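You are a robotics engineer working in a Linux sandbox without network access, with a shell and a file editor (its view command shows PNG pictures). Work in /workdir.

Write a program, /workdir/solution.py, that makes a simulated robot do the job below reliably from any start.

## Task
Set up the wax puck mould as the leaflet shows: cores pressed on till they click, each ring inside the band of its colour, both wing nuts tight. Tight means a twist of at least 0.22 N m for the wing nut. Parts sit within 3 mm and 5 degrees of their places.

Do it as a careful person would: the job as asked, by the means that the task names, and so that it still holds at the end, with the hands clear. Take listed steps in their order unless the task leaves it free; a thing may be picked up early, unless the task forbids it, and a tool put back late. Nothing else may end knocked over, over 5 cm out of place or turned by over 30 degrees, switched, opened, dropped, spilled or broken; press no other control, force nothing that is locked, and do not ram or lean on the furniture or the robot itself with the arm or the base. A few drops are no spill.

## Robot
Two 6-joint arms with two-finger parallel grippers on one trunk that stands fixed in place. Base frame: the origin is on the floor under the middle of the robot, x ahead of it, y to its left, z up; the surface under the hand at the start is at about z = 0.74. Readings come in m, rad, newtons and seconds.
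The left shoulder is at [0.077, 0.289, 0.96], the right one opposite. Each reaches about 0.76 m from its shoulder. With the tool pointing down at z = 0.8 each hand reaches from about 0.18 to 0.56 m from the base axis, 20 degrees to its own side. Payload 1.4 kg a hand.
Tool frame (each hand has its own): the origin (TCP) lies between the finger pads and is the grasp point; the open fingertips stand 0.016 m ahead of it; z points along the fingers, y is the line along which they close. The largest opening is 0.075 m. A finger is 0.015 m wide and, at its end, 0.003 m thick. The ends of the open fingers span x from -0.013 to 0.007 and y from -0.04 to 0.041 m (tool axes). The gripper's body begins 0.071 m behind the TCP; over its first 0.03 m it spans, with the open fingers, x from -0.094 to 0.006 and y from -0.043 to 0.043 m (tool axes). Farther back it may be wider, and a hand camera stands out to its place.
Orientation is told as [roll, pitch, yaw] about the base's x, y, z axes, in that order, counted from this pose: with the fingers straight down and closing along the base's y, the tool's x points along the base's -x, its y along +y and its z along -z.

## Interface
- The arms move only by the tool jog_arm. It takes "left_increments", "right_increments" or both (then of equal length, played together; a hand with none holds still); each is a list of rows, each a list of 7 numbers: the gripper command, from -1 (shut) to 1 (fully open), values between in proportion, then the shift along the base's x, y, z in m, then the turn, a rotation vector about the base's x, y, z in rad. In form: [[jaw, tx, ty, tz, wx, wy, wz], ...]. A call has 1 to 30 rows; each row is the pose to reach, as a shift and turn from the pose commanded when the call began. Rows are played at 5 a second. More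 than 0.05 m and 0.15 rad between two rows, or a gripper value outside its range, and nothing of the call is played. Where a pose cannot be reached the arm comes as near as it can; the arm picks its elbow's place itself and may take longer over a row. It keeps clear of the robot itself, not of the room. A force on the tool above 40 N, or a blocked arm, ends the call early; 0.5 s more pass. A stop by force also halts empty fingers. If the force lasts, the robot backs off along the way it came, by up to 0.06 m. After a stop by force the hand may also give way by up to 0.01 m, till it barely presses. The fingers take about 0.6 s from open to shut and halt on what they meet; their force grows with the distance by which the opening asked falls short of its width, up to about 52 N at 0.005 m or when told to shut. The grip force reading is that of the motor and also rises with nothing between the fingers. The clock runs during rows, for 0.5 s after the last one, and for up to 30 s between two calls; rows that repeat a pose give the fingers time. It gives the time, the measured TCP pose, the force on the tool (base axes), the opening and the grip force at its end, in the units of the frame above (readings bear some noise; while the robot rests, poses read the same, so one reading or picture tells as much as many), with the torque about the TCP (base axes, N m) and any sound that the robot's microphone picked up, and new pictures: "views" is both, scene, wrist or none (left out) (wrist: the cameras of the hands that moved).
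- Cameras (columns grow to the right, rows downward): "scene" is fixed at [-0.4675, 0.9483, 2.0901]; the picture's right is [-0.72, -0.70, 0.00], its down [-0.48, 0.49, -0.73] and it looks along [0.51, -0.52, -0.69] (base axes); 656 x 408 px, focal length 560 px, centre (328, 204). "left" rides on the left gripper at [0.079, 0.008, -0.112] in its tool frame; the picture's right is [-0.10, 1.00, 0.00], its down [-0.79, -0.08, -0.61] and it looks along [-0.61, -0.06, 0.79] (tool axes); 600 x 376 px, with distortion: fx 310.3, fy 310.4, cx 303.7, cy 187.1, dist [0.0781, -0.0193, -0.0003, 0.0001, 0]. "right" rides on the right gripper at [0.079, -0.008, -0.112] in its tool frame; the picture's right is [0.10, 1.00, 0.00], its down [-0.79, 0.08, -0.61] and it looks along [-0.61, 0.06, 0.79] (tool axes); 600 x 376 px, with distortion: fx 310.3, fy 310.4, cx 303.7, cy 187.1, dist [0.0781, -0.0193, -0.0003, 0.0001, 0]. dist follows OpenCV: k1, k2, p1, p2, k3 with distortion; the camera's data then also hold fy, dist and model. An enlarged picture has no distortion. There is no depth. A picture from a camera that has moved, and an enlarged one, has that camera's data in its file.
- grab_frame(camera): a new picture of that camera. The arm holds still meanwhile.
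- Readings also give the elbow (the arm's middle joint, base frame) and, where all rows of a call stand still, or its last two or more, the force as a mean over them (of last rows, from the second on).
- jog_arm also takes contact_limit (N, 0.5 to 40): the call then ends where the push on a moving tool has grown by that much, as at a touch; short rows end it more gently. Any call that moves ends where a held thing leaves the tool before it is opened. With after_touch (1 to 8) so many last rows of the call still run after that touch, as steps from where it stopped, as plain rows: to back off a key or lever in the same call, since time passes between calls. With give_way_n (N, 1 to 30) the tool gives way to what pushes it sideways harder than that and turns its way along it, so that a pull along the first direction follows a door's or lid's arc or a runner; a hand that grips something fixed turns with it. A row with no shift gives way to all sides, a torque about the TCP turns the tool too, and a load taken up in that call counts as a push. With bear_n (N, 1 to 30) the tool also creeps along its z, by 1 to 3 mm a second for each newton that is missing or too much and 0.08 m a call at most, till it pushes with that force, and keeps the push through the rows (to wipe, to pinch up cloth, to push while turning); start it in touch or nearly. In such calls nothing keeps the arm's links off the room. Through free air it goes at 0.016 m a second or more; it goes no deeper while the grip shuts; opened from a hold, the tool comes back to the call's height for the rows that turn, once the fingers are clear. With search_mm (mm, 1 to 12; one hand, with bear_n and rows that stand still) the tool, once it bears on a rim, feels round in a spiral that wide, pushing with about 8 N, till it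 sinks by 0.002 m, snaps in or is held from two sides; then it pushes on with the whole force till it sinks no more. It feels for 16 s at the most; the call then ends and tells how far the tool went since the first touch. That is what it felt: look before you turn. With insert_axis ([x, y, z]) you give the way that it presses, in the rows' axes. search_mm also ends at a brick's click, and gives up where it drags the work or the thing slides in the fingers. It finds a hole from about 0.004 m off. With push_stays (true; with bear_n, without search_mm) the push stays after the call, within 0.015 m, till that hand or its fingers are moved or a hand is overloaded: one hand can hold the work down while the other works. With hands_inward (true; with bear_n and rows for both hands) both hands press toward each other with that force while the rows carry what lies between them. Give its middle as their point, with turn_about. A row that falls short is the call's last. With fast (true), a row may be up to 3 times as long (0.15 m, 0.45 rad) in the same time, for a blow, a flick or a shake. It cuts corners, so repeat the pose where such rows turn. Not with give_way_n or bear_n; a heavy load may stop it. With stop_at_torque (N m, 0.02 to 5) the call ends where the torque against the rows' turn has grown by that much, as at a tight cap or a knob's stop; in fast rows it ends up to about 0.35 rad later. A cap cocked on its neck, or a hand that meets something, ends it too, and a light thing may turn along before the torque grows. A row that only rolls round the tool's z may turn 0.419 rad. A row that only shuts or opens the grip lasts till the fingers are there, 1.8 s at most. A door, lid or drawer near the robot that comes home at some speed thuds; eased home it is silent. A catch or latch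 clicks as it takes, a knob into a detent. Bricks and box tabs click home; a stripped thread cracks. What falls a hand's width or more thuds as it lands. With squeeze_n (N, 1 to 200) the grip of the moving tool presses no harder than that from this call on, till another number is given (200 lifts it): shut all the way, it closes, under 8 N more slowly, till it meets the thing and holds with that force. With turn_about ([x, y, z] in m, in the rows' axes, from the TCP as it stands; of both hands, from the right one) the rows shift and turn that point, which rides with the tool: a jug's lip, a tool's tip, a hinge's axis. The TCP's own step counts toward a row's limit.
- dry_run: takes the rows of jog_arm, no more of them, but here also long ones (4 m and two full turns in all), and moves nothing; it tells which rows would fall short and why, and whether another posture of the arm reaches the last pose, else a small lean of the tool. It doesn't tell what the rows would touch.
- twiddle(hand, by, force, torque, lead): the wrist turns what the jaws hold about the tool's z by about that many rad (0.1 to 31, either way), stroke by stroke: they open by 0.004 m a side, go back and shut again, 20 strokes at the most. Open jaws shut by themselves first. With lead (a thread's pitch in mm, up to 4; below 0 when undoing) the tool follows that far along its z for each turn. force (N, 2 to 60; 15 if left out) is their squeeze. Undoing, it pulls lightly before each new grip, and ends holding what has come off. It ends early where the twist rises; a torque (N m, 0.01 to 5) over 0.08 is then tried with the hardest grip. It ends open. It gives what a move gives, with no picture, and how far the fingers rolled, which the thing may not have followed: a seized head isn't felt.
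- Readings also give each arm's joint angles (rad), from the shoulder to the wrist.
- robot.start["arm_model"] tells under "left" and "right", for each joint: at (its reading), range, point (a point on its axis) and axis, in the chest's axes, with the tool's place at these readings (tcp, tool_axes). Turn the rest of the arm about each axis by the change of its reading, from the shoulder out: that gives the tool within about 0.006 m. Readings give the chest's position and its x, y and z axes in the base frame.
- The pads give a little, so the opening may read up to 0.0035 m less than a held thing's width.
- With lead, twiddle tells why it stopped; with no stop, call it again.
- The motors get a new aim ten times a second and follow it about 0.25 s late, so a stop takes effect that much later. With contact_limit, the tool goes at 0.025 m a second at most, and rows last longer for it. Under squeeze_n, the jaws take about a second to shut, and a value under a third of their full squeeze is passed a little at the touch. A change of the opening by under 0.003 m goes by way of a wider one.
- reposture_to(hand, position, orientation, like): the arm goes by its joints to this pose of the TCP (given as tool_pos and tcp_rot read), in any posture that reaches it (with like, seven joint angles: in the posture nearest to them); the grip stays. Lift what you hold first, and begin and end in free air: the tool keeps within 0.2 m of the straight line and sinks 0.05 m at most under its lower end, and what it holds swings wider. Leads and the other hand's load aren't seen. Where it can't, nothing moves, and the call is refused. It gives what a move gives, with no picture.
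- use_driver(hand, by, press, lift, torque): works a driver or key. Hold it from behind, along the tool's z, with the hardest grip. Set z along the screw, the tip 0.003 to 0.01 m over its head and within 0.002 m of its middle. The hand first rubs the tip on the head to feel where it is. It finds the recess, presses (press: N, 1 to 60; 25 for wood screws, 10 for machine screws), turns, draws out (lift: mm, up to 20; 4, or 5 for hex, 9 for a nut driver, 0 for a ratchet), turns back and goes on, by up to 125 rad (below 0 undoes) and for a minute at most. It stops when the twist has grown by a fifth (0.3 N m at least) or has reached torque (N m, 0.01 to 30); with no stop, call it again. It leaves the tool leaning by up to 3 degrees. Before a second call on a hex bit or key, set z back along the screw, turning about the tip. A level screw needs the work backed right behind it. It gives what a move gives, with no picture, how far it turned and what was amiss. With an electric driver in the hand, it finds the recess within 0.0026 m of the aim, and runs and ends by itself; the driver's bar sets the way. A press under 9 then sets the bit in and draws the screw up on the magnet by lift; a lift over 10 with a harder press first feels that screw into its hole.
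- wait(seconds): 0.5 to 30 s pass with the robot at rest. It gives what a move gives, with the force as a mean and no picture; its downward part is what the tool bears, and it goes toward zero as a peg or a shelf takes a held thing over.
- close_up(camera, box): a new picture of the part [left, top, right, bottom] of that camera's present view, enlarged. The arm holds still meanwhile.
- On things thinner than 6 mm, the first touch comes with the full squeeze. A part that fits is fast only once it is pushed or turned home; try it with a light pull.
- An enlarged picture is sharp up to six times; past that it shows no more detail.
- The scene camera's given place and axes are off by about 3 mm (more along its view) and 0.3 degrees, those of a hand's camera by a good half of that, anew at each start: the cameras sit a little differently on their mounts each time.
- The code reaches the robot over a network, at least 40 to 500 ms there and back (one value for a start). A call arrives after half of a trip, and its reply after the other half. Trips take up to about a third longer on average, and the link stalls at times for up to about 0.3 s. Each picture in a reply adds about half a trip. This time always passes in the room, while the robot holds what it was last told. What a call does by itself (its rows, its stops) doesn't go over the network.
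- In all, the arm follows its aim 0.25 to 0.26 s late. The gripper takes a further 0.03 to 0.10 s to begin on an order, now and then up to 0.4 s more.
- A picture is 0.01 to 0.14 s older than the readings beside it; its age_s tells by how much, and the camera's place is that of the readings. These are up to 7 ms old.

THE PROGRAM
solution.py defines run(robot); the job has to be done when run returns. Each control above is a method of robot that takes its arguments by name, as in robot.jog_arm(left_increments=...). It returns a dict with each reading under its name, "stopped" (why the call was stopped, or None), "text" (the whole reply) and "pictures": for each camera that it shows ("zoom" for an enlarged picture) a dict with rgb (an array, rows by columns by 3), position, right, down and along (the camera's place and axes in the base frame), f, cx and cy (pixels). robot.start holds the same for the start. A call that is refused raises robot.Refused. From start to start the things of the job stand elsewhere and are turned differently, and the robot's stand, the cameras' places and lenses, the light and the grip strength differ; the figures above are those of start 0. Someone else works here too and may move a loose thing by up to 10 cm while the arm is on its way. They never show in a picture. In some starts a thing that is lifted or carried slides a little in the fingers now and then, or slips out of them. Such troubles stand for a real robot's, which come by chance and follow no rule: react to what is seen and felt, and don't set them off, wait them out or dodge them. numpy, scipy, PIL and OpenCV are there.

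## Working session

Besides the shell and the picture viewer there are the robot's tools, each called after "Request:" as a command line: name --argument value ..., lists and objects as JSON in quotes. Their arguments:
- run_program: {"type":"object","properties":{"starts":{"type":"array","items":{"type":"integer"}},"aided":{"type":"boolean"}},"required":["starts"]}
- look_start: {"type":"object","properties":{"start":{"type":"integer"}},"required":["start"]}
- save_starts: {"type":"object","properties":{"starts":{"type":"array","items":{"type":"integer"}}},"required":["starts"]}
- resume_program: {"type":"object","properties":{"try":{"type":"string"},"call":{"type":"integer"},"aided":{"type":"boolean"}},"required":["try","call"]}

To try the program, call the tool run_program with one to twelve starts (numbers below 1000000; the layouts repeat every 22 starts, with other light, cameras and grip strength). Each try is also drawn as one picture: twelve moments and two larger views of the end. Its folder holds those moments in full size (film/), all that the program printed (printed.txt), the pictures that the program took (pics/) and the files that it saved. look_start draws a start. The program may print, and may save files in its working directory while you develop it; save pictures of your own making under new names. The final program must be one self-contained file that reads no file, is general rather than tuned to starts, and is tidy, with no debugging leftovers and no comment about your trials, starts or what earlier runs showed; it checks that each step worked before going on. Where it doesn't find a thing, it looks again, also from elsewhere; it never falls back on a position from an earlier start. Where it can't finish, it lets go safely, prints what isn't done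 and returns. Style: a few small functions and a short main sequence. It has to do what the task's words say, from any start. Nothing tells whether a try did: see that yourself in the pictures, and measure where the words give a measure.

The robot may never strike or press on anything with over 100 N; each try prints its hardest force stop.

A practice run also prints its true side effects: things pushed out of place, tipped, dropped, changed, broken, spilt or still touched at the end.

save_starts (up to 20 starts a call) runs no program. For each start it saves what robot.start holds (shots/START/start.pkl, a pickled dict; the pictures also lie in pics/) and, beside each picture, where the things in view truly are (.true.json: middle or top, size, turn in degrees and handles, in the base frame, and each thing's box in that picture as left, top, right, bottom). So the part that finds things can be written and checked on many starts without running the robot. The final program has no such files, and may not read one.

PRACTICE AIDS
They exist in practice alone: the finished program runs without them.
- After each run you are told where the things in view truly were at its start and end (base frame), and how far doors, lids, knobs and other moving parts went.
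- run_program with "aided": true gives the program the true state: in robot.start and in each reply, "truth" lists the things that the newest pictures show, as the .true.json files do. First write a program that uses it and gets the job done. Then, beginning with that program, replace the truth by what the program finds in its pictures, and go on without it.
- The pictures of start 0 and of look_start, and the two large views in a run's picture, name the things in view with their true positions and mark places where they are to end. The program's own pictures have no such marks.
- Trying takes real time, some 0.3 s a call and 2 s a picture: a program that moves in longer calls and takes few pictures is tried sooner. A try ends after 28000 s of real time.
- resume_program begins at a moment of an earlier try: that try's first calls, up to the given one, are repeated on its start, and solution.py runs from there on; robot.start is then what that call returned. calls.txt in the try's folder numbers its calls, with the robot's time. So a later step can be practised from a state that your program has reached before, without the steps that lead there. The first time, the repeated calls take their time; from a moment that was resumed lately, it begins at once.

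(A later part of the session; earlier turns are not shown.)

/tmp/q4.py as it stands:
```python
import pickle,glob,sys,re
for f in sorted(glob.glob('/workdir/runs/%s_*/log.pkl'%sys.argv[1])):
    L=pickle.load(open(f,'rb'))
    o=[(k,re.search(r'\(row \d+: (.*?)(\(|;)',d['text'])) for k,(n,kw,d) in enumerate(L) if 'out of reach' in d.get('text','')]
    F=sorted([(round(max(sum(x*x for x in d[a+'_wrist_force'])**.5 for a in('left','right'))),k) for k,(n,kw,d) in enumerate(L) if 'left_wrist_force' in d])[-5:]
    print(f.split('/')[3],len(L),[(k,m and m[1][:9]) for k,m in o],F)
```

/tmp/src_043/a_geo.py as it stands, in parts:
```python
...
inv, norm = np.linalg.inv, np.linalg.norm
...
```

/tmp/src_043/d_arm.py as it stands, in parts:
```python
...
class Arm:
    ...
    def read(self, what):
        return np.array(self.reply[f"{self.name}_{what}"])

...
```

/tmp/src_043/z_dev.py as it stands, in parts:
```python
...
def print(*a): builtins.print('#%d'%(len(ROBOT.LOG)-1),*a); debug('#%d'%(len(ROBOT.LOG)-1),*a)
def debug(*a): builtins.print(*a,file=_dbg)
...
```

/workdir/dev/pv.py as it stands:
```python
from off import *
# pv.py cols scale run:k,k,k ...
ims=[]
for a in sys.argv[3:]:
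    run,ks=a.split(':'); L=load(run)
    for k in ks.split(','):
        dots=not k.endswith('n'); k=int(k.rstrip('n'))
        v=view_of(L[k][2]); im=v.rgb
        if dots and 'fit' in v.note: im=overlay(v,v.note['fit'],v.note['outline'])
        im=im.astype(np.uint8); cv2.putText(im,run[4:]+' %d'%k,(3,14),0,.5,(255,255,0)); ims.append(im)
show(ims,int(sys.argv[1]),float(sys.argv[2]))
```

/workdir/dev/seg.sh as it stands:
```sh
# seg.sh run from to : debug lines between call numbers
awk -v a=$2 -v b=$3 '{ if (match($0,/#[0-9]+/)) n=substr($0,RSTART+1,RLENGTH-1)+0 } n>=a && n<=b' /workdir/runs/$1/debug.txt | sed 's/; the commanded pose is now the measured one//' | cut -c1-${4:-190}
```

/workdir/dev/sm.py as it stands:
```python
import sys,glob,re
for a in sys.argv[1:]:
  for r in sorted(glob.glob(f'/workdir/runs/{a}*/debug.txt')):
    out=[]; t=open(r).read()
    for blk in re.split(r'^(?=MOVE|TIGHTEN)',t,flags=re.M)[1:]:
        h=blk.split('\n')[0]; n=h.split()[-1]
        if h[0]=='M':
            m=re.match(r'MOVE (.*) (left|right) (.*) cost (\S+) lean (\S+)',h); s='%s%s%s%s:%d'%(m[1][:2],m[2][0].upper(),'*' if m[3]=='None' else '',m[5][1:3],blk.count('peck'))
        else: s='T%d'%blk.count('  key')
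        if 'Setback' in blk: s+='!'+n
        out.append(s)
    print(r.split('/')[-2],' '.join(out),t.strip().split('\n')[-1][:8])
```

Request:
run_program --starts '[291,313,292,275,287,276,277,283,285,284]'

```text
start 291: the program ran to its end; ended at 1925 s after 839 calls; force stops 0; side effects: none; picture: runs/043_start291/film.png
truly, at the start (base frame, m): mould base middle [0.545, 0.0, 0.773], turned -90.0 degrees; stamp disc middle [0.508, 0.398, 0.762], turned -80.0 degrees; mould ring middle [0.675, 0.292, 0.755], turned 28.0 degrees; stamp disc middle [0.52, 0.333, 0.762], turned -80.0 degrees; mould ring middle [0.694, 0.028, 0.755], turned 116.0 degrees; stamp disc middle [0.532, 0.268, 0.762], turned -80.0 degrees; mould ring middle [0.389, -0.025, 0.755], turned 59.0 degrees; stamp disc middle [0.544, 0.203, 0.762], turned -80.0 degrees; mould ring middle [0.372, 0.207, 0.755], turned 135.0 degrees; clamp plate middle [0.682, -0.293, 0.756], turned -92.0 degrees; thick washer middle [0.307, -0.035, 0.742], turned -172.0 degrees; thick washer middle [0.244, -0.169, 0.742], turned 151.0 degrees; mould core middle [0.517, -0.413, 0.76], turned 31.0 degrees; mould core middle [0.334, -0.248, 0.76], turned -14.0 degrees; mould core middle [0.564, -0.436, 0.76], turned 93.0 degrees; mould core middle [0.495, -0.29, 0.76], turned -48.0 degrees
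truly, at the end (base frame, m): mould base middle [0.545, 0.0, 0.773], turned -90.0 degrees; stamp disc middle [0.585, -0.041, 0.758], turned -68.0 degrees; mould ring middle [0.584, -0.04, 0.769], turned -3.0 degrees; stamp disc middle [0.585, 0.042, 0.758], turned -59.0 degrees; mould ring middle [0.505, -0.041, 0.769], turned 76.0 degrees; stamp disc middle [0.504, 0.041, 0.758], turned -109.0 degrees; mould ring middle [0.585, 0.042, 0.769], turned 79.0 degrees; stamp disc middle [0.504, -0.041, 0.758], turned -81.0 degrees; mould ring middle [0.504, 0.041, 0.769], turned 124.0 degrees; clamp plate middle [0.544, -0.001, 0.801], turned -90.0 degrees; thick washer middle [0.545, -0.099, 0.792], turned -179.0 degrees; thick washer middle [0.546, 0.098, 0.792], turned -172.0 degrees; mould core middle [0.585, -0.041, 0.783], turned 74.0 degrees; mould core middle [0.585, 0.041, 0.783], turned 14.0 degrees; mould core middle [0.505, 0.041, 0.783], turned 149.0 degrees; mould core middle [0.505, -0.041, 0.783], turned -19.0 degrees
#839 The mould is set up.

start 313: the program ran to its end; ended at 2023 s after 929 calls; force stops 0; side effects: none; picture: runs/043_start313/film.png
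truly, at the start (base frame, m): mould base middle [0.545, 0.0, 0.773], turned -90.0 degrees; stamp disc middle [0.508, 0.398, 0.762], turned -80.0 degrees; mould ring middle [0.675, 0.292, 0.755], turned 28.0 degrees; stamp disc middle [0.52, 0.333, 0.762], turned -80.0 degrees; mould ring middle [0.694, 0.028, 0.755], turned 116.0 degrees; stamp disc middle [0.532, 0.268, 0.762], turned -80.0 degrees; mould ring middle [0.389, -0.025, 0.755], turned 59.0 degrees; stamp disc middle [0.544, 0.203, 0.762], turned -80.0 degrees; mould ring middle [0.372, 0.207, 0.755], turned 135.0 degrees; clamp plate middle [0.682, -0.293, 0.756], turned -92.0 degrees; thick washer middle [0.307, -0.035, 0.742], turned -172.0 degrees; thick washer middle [0.244, -0.169, 0.742], turned 151.0 degrees; mould core middle [0.517, -0.413, 0.76], turned 31.0 degrees; mould core middle [0.334, -0.248, 0.76], turned -14.0 degrees; mould core middle [0.564, -0.436, 0.76], turned 93.0 degrees; mould core middle [0.495, -0.29, 0.76], turned -48.0 degrees
truly, at the end (base frame, m): mould base middle [0.545, 0.0, 0.773], turned -90.0 degrees; stamp disc middle [0.585, -0.041, 0.758], turned -68.0 degrees; mould ring middle [0.585, -0.041, 0.769], turned -4.0 degrees; stamp disc middle [0.584, 0.041, 0.758], turned -62.0 degrees; mould ring middle [0.584, 0.042, 0.769], turned 90.0 degrees; stamp disc middle [0.504, 0.041, 0.758], turned -109.0 degrees; mould ring middle [0.505, -0.041, 0.769], turned 50.0 degrees; stamp disc middle [0.505, -0.041, 0.758], turned -84.0 degrees; mould ring middle [0.504, 0.041, 0.769], turned 169.0 degrees; clamp plate middle [0.544, -0.001, 0.801], turned -90.0 degrees; thick washer middle [0.544, -0.097, 0.792], turned 113.0 degrees; thick washer middle [0.546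, 0.098, 0.792], turned -51.0 degrees; mould core middle [0.585, -0.041, 0.783], turned 73.0 degrees; mould core middle [0.585, 0.041, 0.783], turned 17.0 degrees; mould core middle [0.505, 0.041, 0.783], turned 146.0 degrees; mould core middle [0.505, -0.041, 0.783], turned -19.0 degrees
#330 Setback: stopped in row 8 (left hand): the held thing left the tool; the commanded pose is now the measured one
#444 Setback: the teal ring does not go on
#929 The mould is set up.

start 292: the program ran to its end; ended at 1577 s after 743 calls; force stops 0; side effects: none; picture: runs/043_start292/film.png
truly, at the start (base frame, m): mould base middle [0.559, -0.103, 0.773], turned 83.0 degrees; stamp disc middle [0.46, 0.289, 0.762], turned -90.0 degrees; mould ring middle [0.536, 0.447, 0.755], turned -159.0 degrees; stamp disc middle [0.46, 0.223, 0.762], turned -90.0 degrees; mould ring middle [0.271, -0.037, 0.755], turned 101.0 degrees; stamp disc middle [0.46, 0.157, 0.762], turned -90.0 degrees; mould ring middle [0.557, 0.129, 0.755], turned 145.0 degrees; stamp disc middle [0.46, 0.091, 0.762], turned -90.0 degrees; mould ring middle [0.618, 0.316, 0.755], turned -39.0 degrees; clamp plate middle [0.58, -0.442, 0.756], turned -1.0 degrees; thick washer middle [0.359, -0.151, 0.742], turned -8.0 degrees; thick washer middle [0.417, -0.481, 0.742], turned 115.0 degrees; mould core middle [0.438, -0.251, 0.76], turned 178.0 degrees; mould core middle [0.471, -0.26, 0.76], turned -178.0 degrees; mould core middle [0.32, -0.315, 0.76], turned 146.0 degrees; mould core middle [0.342, -0.359, 0.76], turned -117.0 degrees
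truly, at the end (base frame, m): mould base middle [0.559, -0.103, 0.773], turned 83.0 degrees; stamp disc middle [0.514, -0.138, 0.758], turned -77.0 degrees; stamp disc middle [0.524, -0.057, 0.758], turned -114.0 degrees; mould ring middle [0.603, -0.068, 0.769], turned 65.0 degrees; stamp disc middle [0.604, -0.067, 0.758], turned -113.0 degrees; mould ring middle [0.514, -0.138, 0.769], turned 113.0 degrees; stamp disc middle [0.594, -0.149, 0.758], turned -113.0 degrees; mould ring middle [0.524, -0.056, 0.769], turned -84.0 degrees; clamp plate middle [0.558, -0.104, 0.801], turned 83.0 degrees; thick washer middle [0.548, -0.2, 0.792], turned 4.0 degrees; thick washer middle [0.57, -0.005, 0.792], turned -4.0 degrees; mould core middle [0.604, -0.067, 0.783], turned -155.0 degrees; mould core middle [0.594, -0.148, 0.783], turned -167.0 degrees; mould core middle [0.525, -0.057, 0.783], turned -113.0 degrees; mould core middle [0.515, -0.139, 0.783], turned -86.0 degrees; wing nut middle [0.571, -0.006, 0.805], turned 137.0 degrees
#743 The mould is set up.

start 275: the program ran to its end; ended at 2346 s after 936 calls; force stops 0; side effects: none; picture: runs/043_start275/film.png
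truly, at the start (base frame, m): mould base middle [0.653, -0.055, 0.773], turned 97.0 degrees; stamp disc middle [0.52, 0.322, 0.762], turned -94.0 degrees; mould ring middle [0.384, 0.223, 0.755], turned -82.0 degrees; stamp disc middle [0.515, 0.257, 0.762], turned -94.0 degrees; mould ring middle [0.327, -0.026, 0.755], turned -67.0 degrees; stamp disc middle [0.51, 0.191, 0.762], turned -94.0 degrees; mould ring middle [0.708, 0.216, 0.755], turned -20.0 degrees; stamp disc middle [0.505, 0.125, 0.762], turned -94.0 degrees; mould ring middle [0.385, 0.403, 0.755], turned 80.0 degrees; clamp plate middle [0.672, -0.334, 0.756], turned -103.0 degrees; thick washer middle [0.409, -0.245, 0.742], turned 142.0 degrees; thick washer middle [0.521, -0.015, 0.742], turned -23.0 degrees; mould core middle [0.322, -0.311, 0.76], turned 97.0 degrees; mould core middle [0.504, 0.06, 0.76], turned 4.0 degrees; mould core middle [0.441, -0.044, 0.76], turned -148.0 degrees; mould core middle [0.4, -0.062, 0.76], turned 121.0 degrees
truly, at the end (base frame, m): mould base middle [0.653, -0.055, 0.773], turned 97.0 degrees; stamp disc middle [0.608, -0.019, 0.758], turned -116.0 degrees; mould ring middle [0.697, -0.091, 0.769], turned -150.0 degrees; stamp disc middle [0.687, -0.009, 0.758], turned -174.0 degrees; mould ring middle [0.617, -0.101, 0.769], turned -97.0 degrees; stamp disc middle [0.697, -0.091, 0.758], turned -168.0 degrees; mould ring middle [0.687, -0.01, 0.769], turned -6.0 degrees; stamp disc middle [0.618, -0.101, 0.758], turned -144.0 degrees; mould ring middle [0.608, -0.019, 0.769], turned 29.0 degrees; clamp plate middle [0.652, -0.056, 0.801], turned -83.0 degrees; thick washer middle [0.666, -0.152, 0.792], turned 128.0 degrees; thick washer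 middle [0.642, 0.042, 0.792], turned -35.0 degrees; mould core middle [0.618, -0.101, 0.783], turned 167.0 degrees; mould core middle [0.698, -0.091, 0.783], turned -52.0 degrees; mould core middle [0.608, -0.019, 0.783], turned -156.0 degrees; mould core middle [0.688, -0.01, 0.783], turned 112.0 degrees
#98 Setback: the disc is not where it was
#936 The mould is set up.

start 287: the program ran to its end; ended at 1640 s after 822 calls; force stops 0; side effects: none; picture: runs/043_start287/film.png
truly, at the start (base frame, m): mould base middle [0.571, 0.115, 0.773], turned -159.0 degrees; stamp disc middle [0.513, 0.487, 0.762], turned -90.0 degrees; mould ring middle [0.563, 0.584, 0.755], turned 139.0 degrees; stamp disc middle [0.513, 0.421, 0.762], turned -90.0 degrees; mould ring middle [0.249, 0.335, 0.755], turned 50.0 degrees; stamp disc middle [0.513, 0.355, 0.762], turned -90.0 degrees; mould ring middle [0.646, 0.305, 0.755], turned -120.0 degrees; stamp disc middle [0.513, 0.289, 0.762], turned -90.0 degrees; mould ring middle [0.276, 0.211, 0.755], turned -5.0 degrees; clamp plate middle [0.576, -0.163, 0.756], turned -91.0 degrees; thick washer middle [0.378, -0.228, 0.742], turned -174.0 degrees; thick washer middle [0.386, 0.108, 0.742], turned 94.0 degrees; mould core middle [0.445, -0.146, 0.76], turned -158.0 degrees; mould core middle [0.426, -0.085, 0.76], turned 92.0 degrees; mould core middle [0.356, -0.057, 0.76], turned 37.0 degrees; mould core middle [0.464, -0.277, 0.76], turned -175.0 degrees
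truly, at the end (base frame, m): mould base middle [0.571, 0.115, 0.773], turned -159.0 degrees; stamp disc middle [0.595, 0.167, 0.758], turned -126.0 degrees; stamp disc middle [0.623, 0.092, 0.758], turned -159.0 degrees; stamp disc middle [0.547, 0.063, 0.758], turned -164.0 degrees; mould ring middle [0.623, 0.092, 0.769], turned -147.0 degrees; stamp disc middle [0.519, 0.138, 0.758], turned -75.0 degrees; clamp plate middle [0.571, 0.114, 0.801], turned 20.0 degrees; thick washer middle [0.664, 0.149, 0.792], turned -155.0 degrees; mould core middle [0.624, 0.092, 0.783], turned -130.0 degrees; mould core middle [0.596, 0.167, 0.783], turned 124.0 degrees; mould core middle [0.519, 0.138, 0.783], turned 69.0 degrees; mould core middle [0.547, 0.063, 0.783], turned -141.0 degrees; wing nut middle [0.48, 0.08, 0.805], turned 52.0 degrees; wing nut middle [0.663, 0.149, 0.805], turned 127.0 degrees; stamp board middle [0.513, 0.388, 0.749], turned -90.0 degrees
#822 The mould is set up.

start 276: the program ran to its end; ended at 1594 s after 791 calls; force stops 0; side effects: none; picture: runs/043_start276/film.png
truly, at the start (base frame, m): mould base middle [0.531, -0.118, 0.773], turned -88.0 degrees; stamp disc middle [0.448, 0.296, 0.762], turned -88.0 degrees; mould ring middle [0.465, 0.404, 0.755], turned 79.0 degrees; stamp disc middle [0.45, 0.23, 0.762], turned -88.0 degrees; mould ring middle [0.313, 0.229, 0.755], turned -179.0 degrees; stamp disc middle [0.453, 0.164, 0.762], turned -88.0 degrees; mould ring middle [0.565, 0.098, 0.755], turned -83.0 degrees; stamp disc middle [0.455, 0.099, 0.762], turned -88.0 degrees; mould ring middle [0.327, -0.086, 0.755], turned -103.0 degrees; clamp plate middle [0.641, -0.436, 0.756], turned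 -178.0 degrees; thick washer middle [0.647, -0.165, 0.742], turned 69.0 degrees; thick washer middle [0.4, -0.395, 0.742], turned -15.0 degrees; mould core middle [0.478, -0.422, 0.76], turned 87.0 degrees; mould core middle [0.463, -0.268, 0.76], turned 162.0 degrees; mould core middle [0.307, -0.276, 0.76], turned 125.0 degrees; mould core middle [0.407, -0.019, 0.76], turned -120.0 degrees
truly, at the end (base frame, m): mould base middle [0.531, -0.118, 0.773], turned -88.0 degrees; stamp disc middle [0.57, -0.076, 0.758], turned -134.0 degrees; mould ring middle [0.49, -0.078, 0.769], turned 28.0 degrees; stamp disc middle [0.49, -0.078, 0.758], turned -40.0 degrees; stamp disc middle [0.492, -0.16, 0.758], turned -148.0 degrees; mould ring middle [0.492, -0.159, 0.769], turned -103.0 degrees; stamp disc middle [0.572, -0.158, 0.758], turned -133.0 degrees; mould ring middle [0.571, -0.158, 0.769], turned -116.0 degrees; clamp plate middle [0.53, -0.119, 0.801], turned -88.0 degrees; thick washer middle [0.529, -0.019, 0.792], turned -170.0 degrees; thick washer middle [0.535, -0.216, 0.792], turned -93.0 degrees; mould core middle [0.572, -0.158, 0.783], turned 119.0 degrees; mould core middle [0.49, -0.078, 0.783], turned 162.0 degrees; mould core middle [0.492, -0.16, 0.783], turned 138.0 degrees; mould core middle [0.57, -0.076, 0.783], turned -134.0 degrees; wing nut middle [0.528, -0.02, 0.805], turned 168.0 degrees
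#57 Setback: the washer is not where it was
#791 The mould is set up.

start 277: the program ran to its end; ended at 1576 s after 808 calls; force stops 0; side effects: none; picture: runs/043_start277/film.png
truly, at the start (base frame, m): mould base middle [0.494, -0.034, 0.773], turned -87.0 degrees; stamp disc middle [0.435, 0.358, 0.762], turned -94.0 degrees; mould ring middle [0.524, 0.346, 0.755], turned -165.0 degrees; stamp disc middle [0.431, 0.292, 0.762], turned -94.0 degrees; mould ring middle [0.653, 0.366, 0.755], turned 90.0 degrees; stamp disc middle [0.427, 0.227, 0.762], turned -94.0 degrees; mould ring middle [0.624, 0.256, 0.755], turned -146.0 degrees; stamp disc middle [0.423, 0.161, 0.762], turned -94.0 degrees; mould ring middle [0.397, 0.48, 0.755], turned 145.0 degrees; clamp plate middle [0.566, -0.305, 0.756], turned 90.0 degrees; thick washer middle [0.619, -0.05, 0.742], turned 65.0 degrees; thick washer middle [0.296, -0.253, 0.742], turned -46.0 degrees; mould core middle [0.419, -0.452, 0.76], turned 175.0 degrees; mould core middle [0.405, -0.302, 0.76], turned -43.0 degrees; mould core middle [0.518, -0.505, 0.76], turned 108.0 degrees; mould core middle [0.424, -0.373, 0.76], turned 20.0 degrees
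truly, at the end (base frame, m): mould base middle [0.494, -0.034, 0.773], turned -87.0 degrees; stamp disc middle [0.531, 0.009, 0.758], turned -135.0 degrees; mould ring middle [0.535, -0.073, 0.769], turned 150.0 degrees; stamp disc middle [0.455, -0.077, 0.758], turned 155.0 degrees; mould ring middle [0.531, 0.009, 0.769], turned 54.0 degrees; stamp disc middle [0.452, 0.005, 0.758], turned 144.0 degrees; mould ring middle [0.455, -0.076, 0.769], turned 178.0 degrees; stamp disc middle [0.535, -0.073, 0.758], turned -112.0 degrees; mould ring middle [0.451, 0.006, 0.769], turned 97.0 degrees; clamp plate middle [0.493, -0.035, 0.801], turned 93.0 degrees; thick washer middle [0.49, 0.064, 0.792], turned 112.0 degrees; thick washer middle [0.498, -0.131, 0.792], turned -75.0 degrees; mould core middle [0.536, -0.074, 0.783], turned -139.0 degrees; mould core middle [0.452, 0.005, 0.783], turned -5.0 degrees; mould core middle [0.532, 0.008, 0.783], turned 174.0 degrees; mould core middle [0.456, -0.077, 0.783], turned 63.0 degrees
#808 The mould is set up.

start 283: the program ran to its end; ended at 1627 s after 858 calls; force stops 0; side effects: none; picture: runs/043_start283/film.png
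truly, at the start (base frame, m): mould base middle [0.549, -0.176, 0.773], turned -89.0 degrees; stamp disc middle [0.5, 0.235, 0.762], turned -90.0 degrees; mould ring middle [0.711, 0.155, 0.755], turned -2.0 degrees; stamp disc middle [0.5, 0.169, 0.762], turned -90.0 degrees; mould ring middle [0.621, 0.341, 0.755], turned 101.0 degrees; stamp disc middle [0.5, 0.103, 0.762], turned -90.0 degrees; mould ring middle [0.728, -0.207, 0.755], turned 17.0 degrees; stamp disc middle [0.5, 0.037, 0.762], turned -90.0 degrees; mould ring middle [0.328, -0.099, 0.755], turned -93.0 degrees; clamp plate middle [0.636, -0.55, 0.756], turned 141.0 degrees; thick washer middle [0.371, -0.019, 0.742], turned -144.0 degrees; thick washer middle [0.472, -0.443, 0.742], turned -78.0 degrees; mould core middle [0.67, -0.049, 0.76], turned 3.0 degrees; mould core middle [0.31, -0.44, 0.76], turned 24.0 degrees; mould core middle [0.302, -0.261, 0.76], turned -69.0 degrees; mould core middle [0.378, -0.166, 0.76], turned -68.0 degrees
truly, at the end (base frame, m): mould base middle [0.549, -0.176, 0.773], turned -89.0 degrees; stamp disc middle [0.508, -0.136, 0.758], turned -84.0 degrees; mould ring middle [0.508, -0.135, 0.769], turned -42.0 degrees; stamp disc middle [0.509, -0.218, 0.758], turned -126.0 degrees; mould ring middle [0.588, -0.134, 0.769], turned 65.0 degrees; stamp disc middle [0.587, -0.134, 0.758], turned -100.0 degrees; mould ring middle [0.508, -0.219, 0.769], turned 2.0 degrees; stamp disc middle [0.589, -0.217, 0.758], turned -143.0 degrees; mould ring middle [0.588, -0.217, 0.769], turned -122.0 degrees; clamp plate middle [0.549, -0.176, 0.801], turned 90.0 degrees; thick washer middle [0.547, -0.078, 0.792], turned 147.0 degrees; mould core middle [0.588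, -0.135, 0.783], turned -5.0 degrees; mould core middle [0.509, -0.218, 0.783], turned 64.0 degrees; mould core middle [0.508, -0.136, 0.783], turned -147.0 degrees; mould core middle [0.589, -0.217, 0.783], turned -80.0 degrees; wing nut middle [0.547, -0.078, 0.805], turned -169.0 degrees
#15 Setback: the right hand's views of the base don't agree
#140 Setback: the disc is not where it was
#858 The mould is set up.

start 285: the program ran to its end; ended at 1536 s after 766 calls; force stops 0; side effects: none; picture: runs/043_start285/film.png
truly, at the start (base frame, m): mould base middle [0.458, -0.043, 0.773], turned -90.0 degrees; stamp disc middle [0.334, 0.361, 0.762], turned -67.0 degrees; mould ring middle [0.622, 0.09, 0.755], turned 97.0 degrees; stamp disc middle [0.36, 0.3, 0.762], turned -67.0 degrees; mould ring middle [0.644, 0.243, 0.755], turned 49.0 degrees; stamp disc middle [0.386, 0.239, 0.762], turned -67.0 degrees; mould ring middle [0.545, 0.261, 0.755], turned 28.0 degrees; stamp disc middle [0.412, 0.179, 0.762], turned -67.0 degrees; mould ring middle [0.531, 0.162, 0.755], turned -17.0 degrees; clamp plate middle [0.632, -0.297, 0.756], turned -86.0 degrees; thick washer middle [0.278, -0.258, 0.742], turned -147.0 degrees; thick washer middle [0.66, -0.095, 0.742], turned -41.0 degrees; mould core middle [0.402, -0.479, 0.76], turned 59.0 degrees; mould core middle [0.581, 0.018, 0.76], turned -170.0 degrees; mould core middle [0.587, -0.118, 0.76], turned -109.0 degrees; mould core middle [0.489, -0.481, 0.76], turned -177.0 degrees
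truly, at the end (base frame, m): mould base middle [0.458, -0.043, 0.773], turned -90.0 degrees; stamp disc middle [0.418, -0.002, 0.758], turned 153.0 degrees; mould ring middle [0.497, -0.084, 0.769], turned 68.0 degrees; stamp disc middle [0.418, -0.084, 0.758], turned -66.0 degrees; mould ring middle [0.497, -0.003, 0.769], turned 19.0 degrees; stamp disc middle [0.497, -0.002, 0.758], turned -93.0 degrees; mould ring middle [0.418, -0.084, 0.769], turned -10.0 degrees; stamp disc middle [0.498, -0.084, 0.758], turned -81.0 degrees; mould ring middle [0.417, -0.002, 0.769], turned -30.0 degrees; clamp plate middle [0.457, -0.043, 0.801], turned -90.0 degrees; thick washer middle [0.459, -0.142, 0.792], turned 51.0 degrees; thick washer middle [0.458, 0.055, 0.792], turned -170.0 degrees; mould core middle [0.418, -0.085, 0.783], turned 115.0 degrees; mould core middle [0.498, -0.002, 0.783], turned -164.0 degrees; mould core middle [0.498, -0.084, 0.783], turned -111.0 degrees; mould core middle [0.418, -0.003, 0.783], turned -117.0 degrees
#234 Setback: the orange ring is not where it was
#766 The mould is set up.

start 284: the program ran to its end; ended at 1608 s after 726 calls; force stops 0; side effects: none; picture: runs/043_start284/film.png
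truly, at the start (base frame, m): mould base middle [0.429, -0.114, 0.773], turned 7.0 degrees; stamp disc middle [0.443, 0.272, 0.762], turned -88.0 degrees; mould ring middle [0.23, 0.003, 0.755], turned 82.0 degrees; stamp disc middle [0.445, 0.206, 0.762], turned -88.0 degrees; mould ring middle [0.647, 0.259, 0.755], turned 101.0 degrees; stamp disc middle [0.447, 0.14, 0.762], turned -88.0 degrees; mould ring middle [0.546, 0.294, 0.755], turned -143.0 degrees; stamp disc middle [0.449, 0.074, 0.762], turned -88.0 degrees; mould ring middle [0.577, 0.09, 0.755], turned 30.0 degrees; clamp plate middle [0.635, -0.343, 0.756], turned -86.0 degrees; thick washer middle [0.549, 0.015, 0.742], turned -33.0 degrees; thick washer middle [0.469, -0.4, 0.742], turned -40.0 degrees; mould core middle [0.462, -0.317, 0.76], turned 27.0 degrees; mould core middle [0.495, -0.439, 0.76], turned 1.0 degrees; mould core middle [0.349, -0.376, 0.76], turned -91.0 degrees; mould core middle [0.522, -0.395, 0.76], turned 49.0 degrees
truly, at the end (base frame, m): mould base middle [0.429, -0.114, 0.773], turned 7.0 degrees; stamp disc middle [0.464, -0.069, 0.758], turned -72.0 degrees; mould ring middle [0.393, -0.159, 0.769], turned 66.0 degrees; stamp disc middle [0.383, -0.079, 0.758], turned -126.0 degrees; stamp disc middle [0.393, -0.159, 0.758], turned -71.0 degrees; mould ring middle [0.383, -0.078, 0.769], turned 170.0 degrees; stamp disc middle [0.474, -0.148, 0.758], turned -118.0 degrees; mould ring middle [0.464, -0.068, 0.769], turned 8.0 degrees; clamp plate middle [0.428, -0.114, 0.801], turned 7.0 degrees; thick washer middle [0.332, -0.125, 0.792], turned 39.0 degrees; thick washer middle [0.527, -0.101, 0.792], turned 64.0 degrees; mould core middle [0.383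, -0.079, 0.783], turned 68.0 degrees; mould core middle [0.465, -0.069, 0.783], turned 51.0 degrees; mould core middle [0.393, -0.159, 0.783], turned -50.0 degrees; mould core middle [0.475, -0.148, 0.783], turned 96.0 degrees; wing nut middle [0.526, -0.102, 0.805], turned 19.0 degrees
#726 The mould is set up.
```

```bash
cd /workdir/dev; python3 gm.py 043; python3 sm.py 043; grep -h heard ../runs/043*/debug.txt | awk '{print $3}' | sort | uniq -c; python3 /tmp/q4.py 043; sh seg.sh 043_start313 318 480 | cut -c1-130 | grep -v "see mould" | head -75; head -12 ../runs/043_start283/debug.txt | cut -c1-150
```

```text
179
clamp plate [(1, 9), (2, 1)] first [-0.1  0.   0.5  9.9] [1.1 0.7 0.9 1.4] share pct [0.62 0.62 0.62 0.72]
core [(1, 31), (2, 5), (3, 2), (4, 3)] first [ 0.6 -0.1 -0.4 10.2] [1.  0.8 1.  2.7] share pct [0.56 0.63 0.8  0.94]
disc [(1, 35), (2, 5), (3, 1), (4, 1)] first [0.1 0.1 0.2 5.6] [0.9 0.9 1.1 1.4] share pct [0.65 0.77 0.92 0.97]
orange ring [(1, 19), (2, 1), (3, 2)] first [0.1 0.  0.6 9.9] [1.2 0.8 1.3 1.7] share pct [0.75 0.77 0.83 0.95]
teal ring [(1, 18), (2, 3)] first [ 0.2 -0.   0.  10. ] [1.1 1.  1.4 2.4] share pct [0.81 0.81 0.82 0.92]
washer [(1, 10), (2, 8), (3, 1), (4, 2)] first [ 1.6 -0.4  1.1  5.8] [1.2 1.  0.8 2.1] share pct [0.72 0.72 0.73 0.82]
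wing nut [(1, 9), (2, 9), (3, 3), (4, 1)] first [ 1.5 -0.4  1.2  9.5] [1.7 1.5 0.4 2.7] share pct [0.55 0.57 0.63 0.72]
043_start275 285 core 0.56 [ 1.9  1.  -0.8 11. ] [-1.6 -1.4 -0.8 14.3] [ 1.7  0.2 -0.4 10.9] [-0.6 -0.  -0.4 13.4] [0.95, 0.95, 0.94, 0.97] []
043_start276 477 wing nut 0.28 [ 1.9 -0.6  1.2 11.2] [ 2.5  0.2  1.1 11.7] [-2.7 -0.2  1.   6.6] [ 1.2  1.8  1.1 10.4] [0.75, 0.75, 0.75, 0.76] []
043_start277 207 core 0.35 [ 1.6  1.2 -2.  12.2] [-2.6 -1.2  0.4  9.5] [ 2.7 -0.6  0.6 14.1] [-1.4  0.1 -0.5 10.5] [0.95, 0.94, 0.94, 0.68] []
043_start291 168 disc 0.28 [1.  1.  2.2 7.4] [-1.7 -2.2 -0.9  3.9] [2.  2.4 1.1 8.2] [-1.1 -1.5  0.6  5. ] [0.96, 0.95, 0.97, 0.95] []
043_start292 142 core 0.63 [ 2.1 -0.7 -0.5  9.2] [-3.   0.6 -0.7 14.2] [ 1.6  0.8 -0.2  9.7] [-0.6 -0.6 -0.2 12.1] [0.94, 0.94, 0.96, 0.91] []
043_start292 383 washer 0.63 [2.6 0.5 1.5 2.7] [ 1.8 -0.1  1.1  3.3] [1.9 0.  1.1 3.3] [-0.5  2.   1.3  3.5] [0.84, 0.8, 0.82, 0.82] []
043_start292 417 washer 0.28 [3.5 0.3 1.1 6. ] [-2.4 -0.6 -0.3  2.6] [ 1.5 -1.   0.8  6.8] [-1.   1.2 -2.1  2.4] [0.78, 0.84, 0.81, 0.84] []
043_start275 diL.9:10!#54 diR.8:2 diL.9:1 diR.7:3 diL.7:1 coR.9:1 coR.8:1 coR.5:1 coR.7:1 orR.9:2 orL.7:2 teL.9:2 teR.6:6 clR.7:1 waL.7:2 waR.7:1 wiL.8:1 wiR.7:1 T15 T14 T1 cpu 168 
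043_start276 waR*.6:0!#54 diR.7:2 diL.7:1 diL.5:1 diR.5:1 coR.4:1 coR.4:1 coR.2:1 coR.1:1 orL.5:3 orR.4:2 teL.7:3 teR.5:3 clR.6:1 waR.7:1 waR.2:1 wiR.5:1 wiR.2:8 T14 T13 T0 cpu 131 
043_start277 waR*.6:0 diR.5:1 diL.4:3 diL.4:3 diL.0:2 coR.4:1 coL.4:1 coR.3:1 coR.2:1 coR.0:1 orL.6:2 orL.2:7 teL.5:5 teL.4:2 clR.3:1 waR.0:1 waL.2:1 wiR.4:3 wiR.0:1 T13 T13 T0 cpu 115 
043_start283 diR.7:1 diL.7:1!#123 diL.7:1 diR.4:2 diR.6:1 coR.7:1 coR.3:2 coR.0:1 coR.0:1 orL.8:2 orR.3:3 teL.8:3 teR.8:1 clR.7:6 waR.3:1 waR.2:1 wiR.6:5 wiR.4:1 T14 T13 T0 cpu 143 
043_start284 diL.4:1 diL.4:2 diR.3:2 diL.2:1 coR.1:3 coR.1:1 coR.0:3 coR.0:1 orR.0:1 orL.4:3 teL.6:2 teL.2:3 clR.4:1 waL.4:1 waR.2:2 wiR.8:7 wiR.0:1 T13 T13 T0 cpu 106 
043_start285 diL.5:1 diL.3:1 diL.4:1 diL.0:3 coR.6:1 coR.4:1 coR.2:1 coR.0:1 orL.6:0!#230 orL.5:2 orL.2:6 teL.5:1 teL.4:4 clR.5:1 waR.7:1 waR.0:1 wiL.0:1 wiR.0:1 T13 T13 T0 cpu 130 
043_start287 diL.6:1 diL.4:2 diL.4:2 diL.2:1 coL.6:1 coR.6:1 coL.4:1 coL.2:1 orL.5:3 orL.4:3 teL.6:2 teL.2:3 clR.8:1 waL.7:1 waL.2:1 wiR.9:2 wiL.7:1 T15 T13 T0 cpu 131 
043_start291 wiR*.8:0 diL.7:1 diL.5:3 diL.4:1 diL.2:1 coL.7:1 coR.5:1 coR.4:2 coR.2:2 orL.7:4 orL.3:2 teL.9:17 teL.5:3 clR.7:2 waL.3:1 waR.2:1 wiL.4:2 wiR.3:1 T13 T13 T0 cpu 119 
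043_start292 diL.7:2 diR.7:1 diL.5:1 diR.4:1 coR.6:1 coR.3:1 coR.4:1 coR.2:1 orL*.2:0 orL.5:1 orR.4:1 teL.7:2 teR.5:1 clR.4:1 waR.6:1 waR.2:1 wiL.7:1 wiR.2:1 T12 T13 T0 cpu 109 
043_start313 wiR*.8:0 diL.7:1 diL.5:1 diL.4:2 diL.2:2 coL.7:1 coR.5:1 coR.4:2 coR.3:1 orL.7:2 orL.3:0!#311 orL.3:1 teL.9:30!#379 teL.9:1 teR.3:1 clR.7:2 waL.3:1 waR.3:1 wiL.4:1 wiR.3:1 T14 T13 T0 cpu 156 
      3 pop
     43 snap
043_start275 937 [] [(5, 625), (5, 727), (5, 781), (6, 886), (7, 807)]
043_start276 792 [] [(4, 726), (5, 322), (5, 512), (5, 786), (6, 787)]
043_start277 809 [] [(5, 114), (5, 332), (5, 392), (5, 409), (5, 497)]
043_start283 859 [] [(4, 687), (4, 703), (5, 150), (5, 444), (5, 454)]
043_start284 727 [] [(5, 194), (5, 223), (5, 226), (5, 248), (5, 704)]
043_start285 767 [] [(5, 352), (5, 355), (5, 375), (5, 439), (6, 161)]
043_start287 823 [] [(5, 453), (5, 537), (5, 658), (5, 812), (6, 379)]
043_start291 840 [] [(4, 814), (4, 832), (4, 836), (5, 302), (5, 452)]
043_start292 744 [] [(4, 731), (5, 172), (5, 567), (5, 627), (6, 374)]
043_start313 930 [] [(4, 910), (5, 429), (5, 432), (5, 741), (6, 439)]
  #319 see orange ring 0.95 [-0.1 -0.   0.4  3.6  1.4 -5.7]
  grasp miss [-3.287 -0.038 -0.199  6.923]
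  #321 see orange ring 0.99 [ 0.1  0.  -0.2  3.9  1.2 -3.8]
  grasp miss [ 2.769  0.049 -0.795 12.104]
  #326 see orange ring 0.97 [ 0.2  0.3  0.   4.   1.2 -3.7]
  grasp miss [-1.453  1.074 -0.996  8.202]
  #328 see orange ring 1.00 [-1.1  0.1  0.6  1.1  7.1  1.8]
  #330 stopped: stopped in row 8 (left hand): the held thing left the tool
#330 Setback: stopped in row 8 (left hand): the held thing left the tool
orange ring [(0.87, [0.347, 0.21, 0.739])]
teal ring [(0.81, [0.69, 0.027, 0.739]), (0.79, [0.384, -0.026, 0.739])]
clamp plate [(0.51, [0.678, -0.294, 0.74])]
washer [(0.61, [0.303, -0.035, 0.737]), (0.56, [0.238, -0.171, 0.739])]
wing nut [(0.68, [0.3, 0.063, 0.739]), (0.62, [0.368, -0.367, 0.736])]
MOVE orange ring left (0.041, 0.04) cost 0.8 lean 0.35 [0.347 0.21  0.739] #358
  #360 see orange ring 0.99 [ 0.6 -0.8  1.4  1.1  0.1 -0.1]
  #365 see orange ring 0.97 [ 0.1 -0.   0.3  1.9  1.4  0.9]
  grasp miss [-0.431 -0.276 -0.544  9.421]
  #367 see orange ring 0.99 [ 0.5 -1.1  2.  -5.3 -1.4  0.5]
  #370 see orange ring 0.96 [-0.1  0.2  0.   0.1  0.2 -1.5]
  peck 0 [-0.8 -0.   0. ] [-0.8  1.  -8.2]
  pressed [ 0.481  0.943 -0.147  7.444 -1.444  0.54 ]
  #379 see orange ring 0.87 [-0.4  0.2 -0.1 -0.3 -1.7 -0.5]
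  seated [-0.48   0.617 -0.486] 0.003
MOVE teal ring left (-0.041, 0.04) cost 9.4 lean 0.91 [0.69  0.027 0.739] #379
  #381 see teal ring 0.99 [ 1.  -0.6  2.6 -1.8 -1.3 -1.6]
  #385 see teal ring 0.91 [-0.2  0.5 -0.2  1.8  1.7 -3.1]
  grasp miss [-0.401  0.056  2.252  5.569]
  #387 see teal ring 0.89 [-0.1 -0.2  0.6 -0.5 -0.7 -0.9]
  #390 see teal ring 0.82 [ 0.2  0.7 -0.7  3.2  3.5 -2.4]
  peck 0 [-0.8 -0.1  0. ] [ 0.8 -0.9 -0.3]
  #394 see teal ring 0.65 [ 1.1 -2.7  0.2 -0.3  0.3  0.2]
  peck 1 [-0.8 -0.1  0. ] [ 1.1 -1.2 -1.2]
  peck 2 [-0.8 -0.1  0. ] [-0.3 -0.8 -0.9]
  peck 3 [-0.4  0.3  0. ] [-0.5 -0.6 -1. ]
  #399 see teal ring 0.65 [-0.9 -5.7 -0.4  0.8 15.6 -0.5]
  peck 4 [-1.7 -0.4  0. ] [-1.5 -1.3 -0.3]
  peck 5 [ 0.3 -0.4  0. ] [-0.5  0.4 -0.1]
  peck 6 [-1.3  0.7  0. ] [-1.9  1.1 -0.9]
  #404 see teal ring 0.59 [-2.8 -1.   0.3 -2.  -0.5  0. ]
  peck 7 [-1.3 -1.3  0. ] [-1.2 -1.  -0.1]
  peck 8 [0.7 0.6 0. ] [0.4 0.5 0. ]
  peck 9 [-2.6  0.   0. ] [-1.2  2.2  0.3]
  #410 see teal ring 0.46 [  2.5   3.8  -0.    1.8 -14.9   0.2]
  peck 10 [ 0.3 -1.2  0. ] [-0.6 -1.6 -0.8]
  peck 11 [-0.4  1.4  0. ] [-1.2  0.2 -0.7]
  peck 12 [-2.5 -1.3  0. ] [-1.5 -0.7 -0.9]
  #415 see teal ring 0.63 [ 0.6 -1.9 -0.4  1.2 15.7  0.4]
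  peck 13 [ 1.5 -0.1  0. ] [ 0.9 -1.8 -1. ]
  peck 14 [-2.4  1.   0. ] [-2.   0.9 -0.6]
  peck 15 [-0.8 -2.   0. ] [-1.3  0.2 -0.9]
  #420 see teal ring 0.65 [ 0.7 -6.9 -0.1  3.1 -6.8  0.4]
  peck 16 [1.  1.4 0. ] [ 0.9 -1.4 -1. ]
  peck 17 [-3.5 -0.6  0. ] [-3.  -0.5 -1.2]
  peck 18 [ 1.5 -1.1  0. ] [ 0.8 -0.4 -1.4]
  #425 see teal ring 0.61 [ 0.7  0.5  0.  -0.5  0.1 -0.4]
  peck 19 [-1.3  1.8  0. ] [-2.   1.9 -1.7]
  peck 20 [-2.3 -2.2  0. ] [-2.  -1.1 -1.1]
  peck 21 [2.2 0.7 0. ] [ 1.2  1.3 -1.6]
  #430 see teal ring 0.52 [-1.8  0.7  0.2  1.4 -1.2  0.5]
  peck 22 [-3.6  0.6  0. ] [-3.  -0.  -0.8]
  peck 23 [ 0.4 -2.2  0. ] [-0.1 -2.8 -0.8]
  peck 24 [0.5 2.2 0. ] [-0.4  1.1 -1.1]
  #436 see teal ring 0.45 [ 0.8 -0.9 -0.4 -2.1  0.7  0. ]
  peck 25 [-3.8 -1.5  0. ] [-2.9 -0.3 -1.2]
  peck 26 [ 2.5 -0.5  0. ] [ 2.4  0.9 -1.4]
  peck 27 [-2.6  1.8  0. ] [-1.9  0.2 -1.2]
  #441 see teal ring 0.56 [ -0.1  -7.5  -0.3 -11.5   0.6  -0.5]
  peck 28 [-1.5 -2.8  0. ] [ 0.7 -4.5 -1.6]
  peck 29 [2.2 1.7 0. ] [ 2.6 -2.1 -1.7]
#444 Setback: the teal ring does not go on
  #446 see teal ring 0.95 [-0.5  0.3  2.5 -2.1 -1.2 -3.5]
  #451 see teal ring 0.94 [ 3.1 -1.   2.9 -0.   1.   0.4]
teal ring [(0.78, [0.384, -0.027, 0.738]), (0.77, [0.695, 0.026, 0.74])]
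clamp plate [(0.25, [0.679, -0.294, 0.74])]
cal 0.88 1.4
cal 1.0 1.7
cal 0.88 8.0
cal 0.94 18.3
cal 0.78 21.7
cal 1.0 22.8
[  0.475  -0.032  -2.498  -9.301  -0.358  -0.052 -11.394 -23.604  -4.162  58.583  41.865  15.141  68.566 -50.028 110.498] [-18.551   1.229   0.      0
 [-0.     0.025  0.026  0.025 -0.068  0.138]
 [ 0.     0.028  0.041  0.426  0.05  -0.03 ]
 [-0.039 -0.13  -0.03  -0.189  0.948 -0.757]
 [ 0.023 -0.103 -0.303  0.287  1.144 -0.794]
 [ 0.006  0.009 -0.026 -0.025 -0.165  0.03 ]]
```

```bash
cd /workdir/dev; python3 pv.py 3 0.75 043_start313:390,391,394,399,410,421; sh seg.sh 043_start313 390 445 | grep "see mould" | cut -c1-100; sh seg.sh 043_start291 300 400 | cut -c1-110 | awk '/MOVE teal/{c++} c==1' | head -44
```

```text
  #391 see mould 0.70 [-1.6 -1.  -0.5 -4.3  0.5  3. ]
  #395 see mould 0.68 [-0.1  0.9 -0.3  1.   3.8 -2.6]
  #400 see mould 0.64 [-0.8 -0.7 -0.3  1.1 -0.4 -1.7]
  #405 see mould 0.63 [ 0.4  0.6  0.2  0.4 -0.5  1. ]
  #411 see mould 0.74 [-0.1 -0.4  0.1 -0.1 -0.3 -0.9]
  #416 see mould 0.69 [ 0.2  0.9 -0.2  0.4  0.4  1.1]
  #421 see mould 0.62 [-0.2 -0.2 -0.1 -0.7  0.5 -0.6]
  #426 see mould 0.69 [ 0.2  0.  -0.   0.9 -0.4  0.9]
  #431 see mould 0.67 [-0.6 -0.5 -0.1  0.9  0.2 -0.3]
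  #437 see mould 0.70 [ 0.  -0.3 -0.1  0.1  0.1 -0.9]
  #442 see mould 0.67 [0.2 0.7 0.  0.1 0.1 1.2]
MOVE teal ring left (-0.041, 0.04) cost 16.9 lean 0.91 [0.693 0.015 0.737] #360
  #362 see teal ring 0.98 [-1.1  4.6  3.6  1.  -1.9  1.2]
  #368 see teal ring 0.89 [-0.2 -0.5  0.7  4.6  0.9  0.1]
  grasp miss [-0.294 -0.221 -1.256  1.419]
  #370 see teal ring 0.86 [0.8 0.3 2.2 2.4 1.9 0.1]
  #373 see teal ring 0.91 [-0.  -0.1 -0.4 -1.5 -0.3  2.2]
  #374 see mould 0.61 [-0.5 -0.  -0.7 -3.7 -1.6  4.8]
  peck 0 [-0.8 -0.1  0. ] [ 1.4 -1.7 -0.1]
  #377 see teal ring 0.69 [ 0.1 -0.4 -0.3 -2.5 -0.5 -0.1]
  #378 see mould 0.69 [-0.3  1.6 -0.3  1.   2.  -2.8]
  peck 1 [-0.8 -0.1  0. ] [-0.1 -1.  -0.6]
  peck 2 [-0.8 -0.1  0. ] [-0.5 -0.5 -0.3]
  peck 3 [-0.4  0.3  0. ] [-0.6  1.7 -0.8]
  #382 see teal ring 0.60 [ 0.2 -7.9 -1.3 -0.3 -5.2 -0.5]
  #383 see mould 0.67 [-0.5 -1.  -0.  -0.1 -0.1 -3.5]
  peck 4 [-1.7 -0.5  0. ] [-2.2 -1.2 -1.8]
  peck 5 [ 0.3 -0.4  0. ] [ 0.   0.3 -2.1]
  peck 6 [-1.3  0.7  0. ] [-1.7  0.8 -1.8]
  #387 see teal ring 0.54 [ -2.9  -2.1   0.2 -16.2  10.5  -0.9]
  #388 see mould 0.71 [-0.3 -0.2  0.3  0.3  0.6  0.6]
  peck 7 [-1.3 -1.3  0. ] [-1.3 -0.1 -1.5]
  peck 8 [0.7 0.6 0. ] [ 0.2 -0.2 -1.8]
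  peck 9 [-2.6 -0.   0. ] [-2.6 -0.2 -2. ]
  #392 see teal ring 0.52 [ 2.8 -0.3  0.4 23.5  8.8 -0.1]
  #393 see mould 0.68 [ 0.1  0.1 -0.   0.6 -0.6  1.2]
  peck 10 [ 0.3 -1.2  0. ] [-0.1 -1.9 -1.4]
  peck 11 [-0.4  1.4  0. ] [-0.9  1.5 -1.7]
  peck 12 [-2.5 -1.4  0. ] [-2.2 -1.4 -1.6]
  #397 see teal ring 0.66 [-0.1  6.   0.  -0.5 -8.7  0.2]
  #398 see mould 0.65 [ 0.3  0.7 -0.1 -0.2  0.1 -0.5]
  peck 13 [ 1.5 -0.1  0. ] [ 1.4  0.  -1.7]
  peck 14 [-2.4  1.   0. ] [-1.7  0.2 -1.5]
  peck 15 [-0.7 -2.   0. ] [-1.1 -1.7 -1.6]
```

View /tmp/a.png

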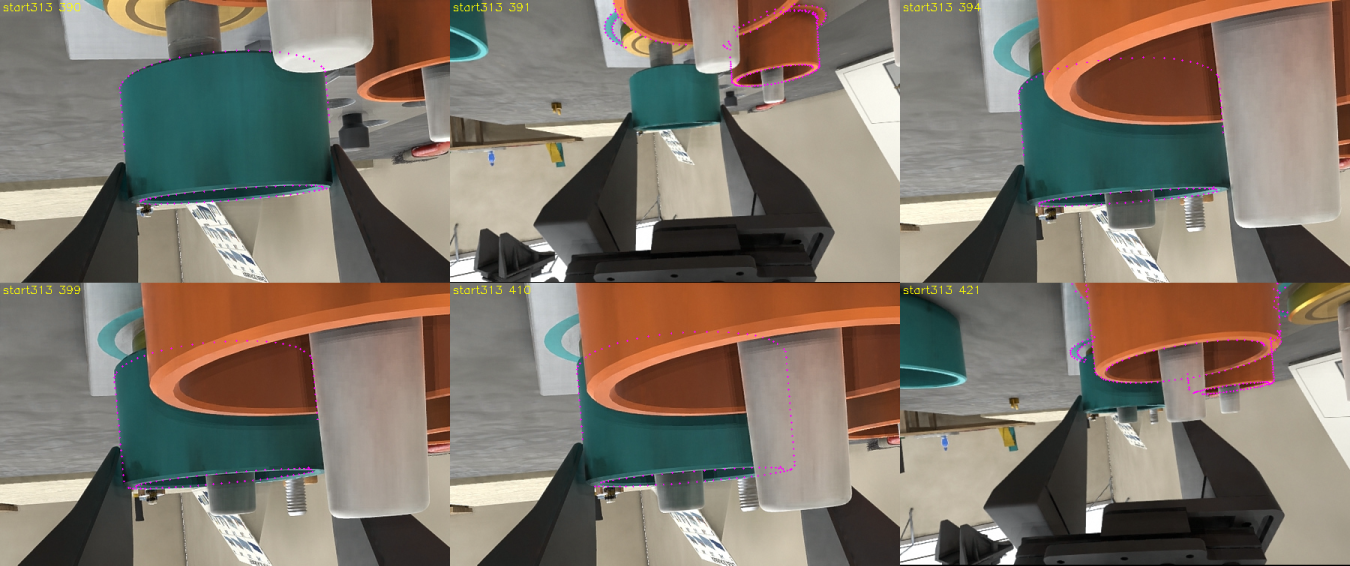

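```bash
cd /workdir/dev; cat > /tmp/q10.py <<'E'
import re,glob,sys,numpy as np
rows=[]
for d in sorted(sum((glob.glob(f'../runs/{r}_*') for r in sys.argv[1:]),[])):
    try: L=open(d+'/debug.txt').read().split('\n')
    except: continue
    idx=[i for i,l in enumerate(L) if l.startswith(('MOVE','TIGHTEN'))]+[len(L)]
    for a,b in zip(idx,idx[1:]):
        m=re.match(r'MOVE (.*?) (left|right).*lean (\S+).*#(\d+)',L[a])
        if not m: continue
        p=[i for i in range(a,b) if 'peck' in L[i]]
        if len(p)<2: continue
        f=lambda r:[(float(re.search(r' (\d\.\d\d) ',l)[1]),np.linalg.norm(np.array(l.split('[')[1].rstrip(']').split(),float)[:3])) for l in r if 'see '+m[1] in l]
        rows.append((m[1].split()[-1],d[8:],m[4],float(m[3]),f(L[a:p[0]])[-1][0],f(L[p[0]:p[-1]]),len(p)))
for k in sorted({r[0] for r in rows}):
    R=[r for r in rows if r[0]==k]; A=np.array([(r[4],*x) for r in R for x in r[5]])
    print(k,len(A),'share',np.percentile(A[:,1],[1,10,50]).round(2),'ratio',np.percentile(A[:,1]/A[:,0],[1,10,50]).round(2),'step',np.percentile(A[:,2],[50,90,99]).round(1))
for r in rows:
    if any(s/r[4]<.85 or j>3 for s,j in r[5]): print(*r[:5],' '.join('%.2f/%.1f'%x for x in r[5]),'n',r[6])
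E
python3 /tmp/q10.py 037 038 039 040 043
```

```text
core 56 share [0.75 0.81 0.93] ratio [0.85 0.88 0.98] step [0.8 1.8 3. ]
disc 55 share [0.35 0.9  0.96] ratio [0.67 0.94 0.99] step [0.7 2.  5.1]
nut 62 share [0.61 0.65 0.74] ratio [0.87 0.92 1.  ] step [1.2 2.4 3.9]
plate 36 share [0.59 0.6  0.66] ratio [0.92 0.97 1.07] step [0.5 1.4 4.5]
ring 194 share [0.47 0.71 0.9 ] ratio [0.57 0.79 0.94] step [0.7 2.  7. ]
washer 14 share [0.72 0.75 0.82] ratio [0.92 0.94 0.98] step [0.8 1.6 1.8]
ring 037_start30 261 0.84 0.9 0.78/1.8 0.79/0.2 0.77/0.9 0.74/0.2 0.73/0.5 0.72/0.5 n 17
core 037_start31 150 0.77 0.9 0.74/2.0 n 2
nut 037_start31 503 0.28 0.76 0.63/0.5 n 2
ring 037_start38 291 0.84 0.92 0.71/0.5 n 2
ring 037_start38 332 0.63 0.99 0.80/0.6 n 2
ring 038_start230 270 0.77 0.9 0.75/1.5 0.72/0.4 0.71/1.0 n 9
core 038_start233 172 0.49 0.97 0.90/3.8 n 3
nut 038_start234 462 0.28 0.79 0.78/3.5 0.76/0.5 0.74/0.4 n 8
ring 038_start235 316 0.49 0.99 0.86/0.4 0.83/0.2 n 6
ring 038_start239 351 0.84 0.95 0.80/0.5 n 2
ring 038_start239 374 0.84 0.83 0.61/1.3 n 3
ring 039_start223 235 0.84 0.94 0.78/0.6 n 2
ring 039_start247 314 0.91 0.75 0.47/1.4 n 3
ring 040_start251 394 0.77 0.89 0.72/1.6 n 2
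ring 040_start253 286 0.98 0.81 0.82/3.1 0.65/0.8 0.80/2.7 n 9
disc 043_start275 54 0.95 0.52 0.40/4.1 0.36/3.7 0.33/6.2 n 10
ring 043_start276 327 0.7 0.97 0.71/0.8 n 3
ring 043_start283 330 0.81 0.95 0.77/1.6 n 2
nut 043_start287 432 0.91 0.59 0.65/4.5 n 2
ring 043_start291 360 0.91 0.91 0.69/0.5 0.60/8.0 0.54/3.6 0.52/2.8 0.66/6.0 0.69/4.6 n 17
ring 043_start313 379 0.91 0.82 0.65/2.9 0.65/5.8 0.59/3.0 0.46/4.5 0.63/2.0 0.65/6.9 0.61/0.9 0.52/1.9 0.45/1.3 0.56/7.5 n 30
plate 043_start313 526 0.7 0.77 0.78/5.8 n 2
```

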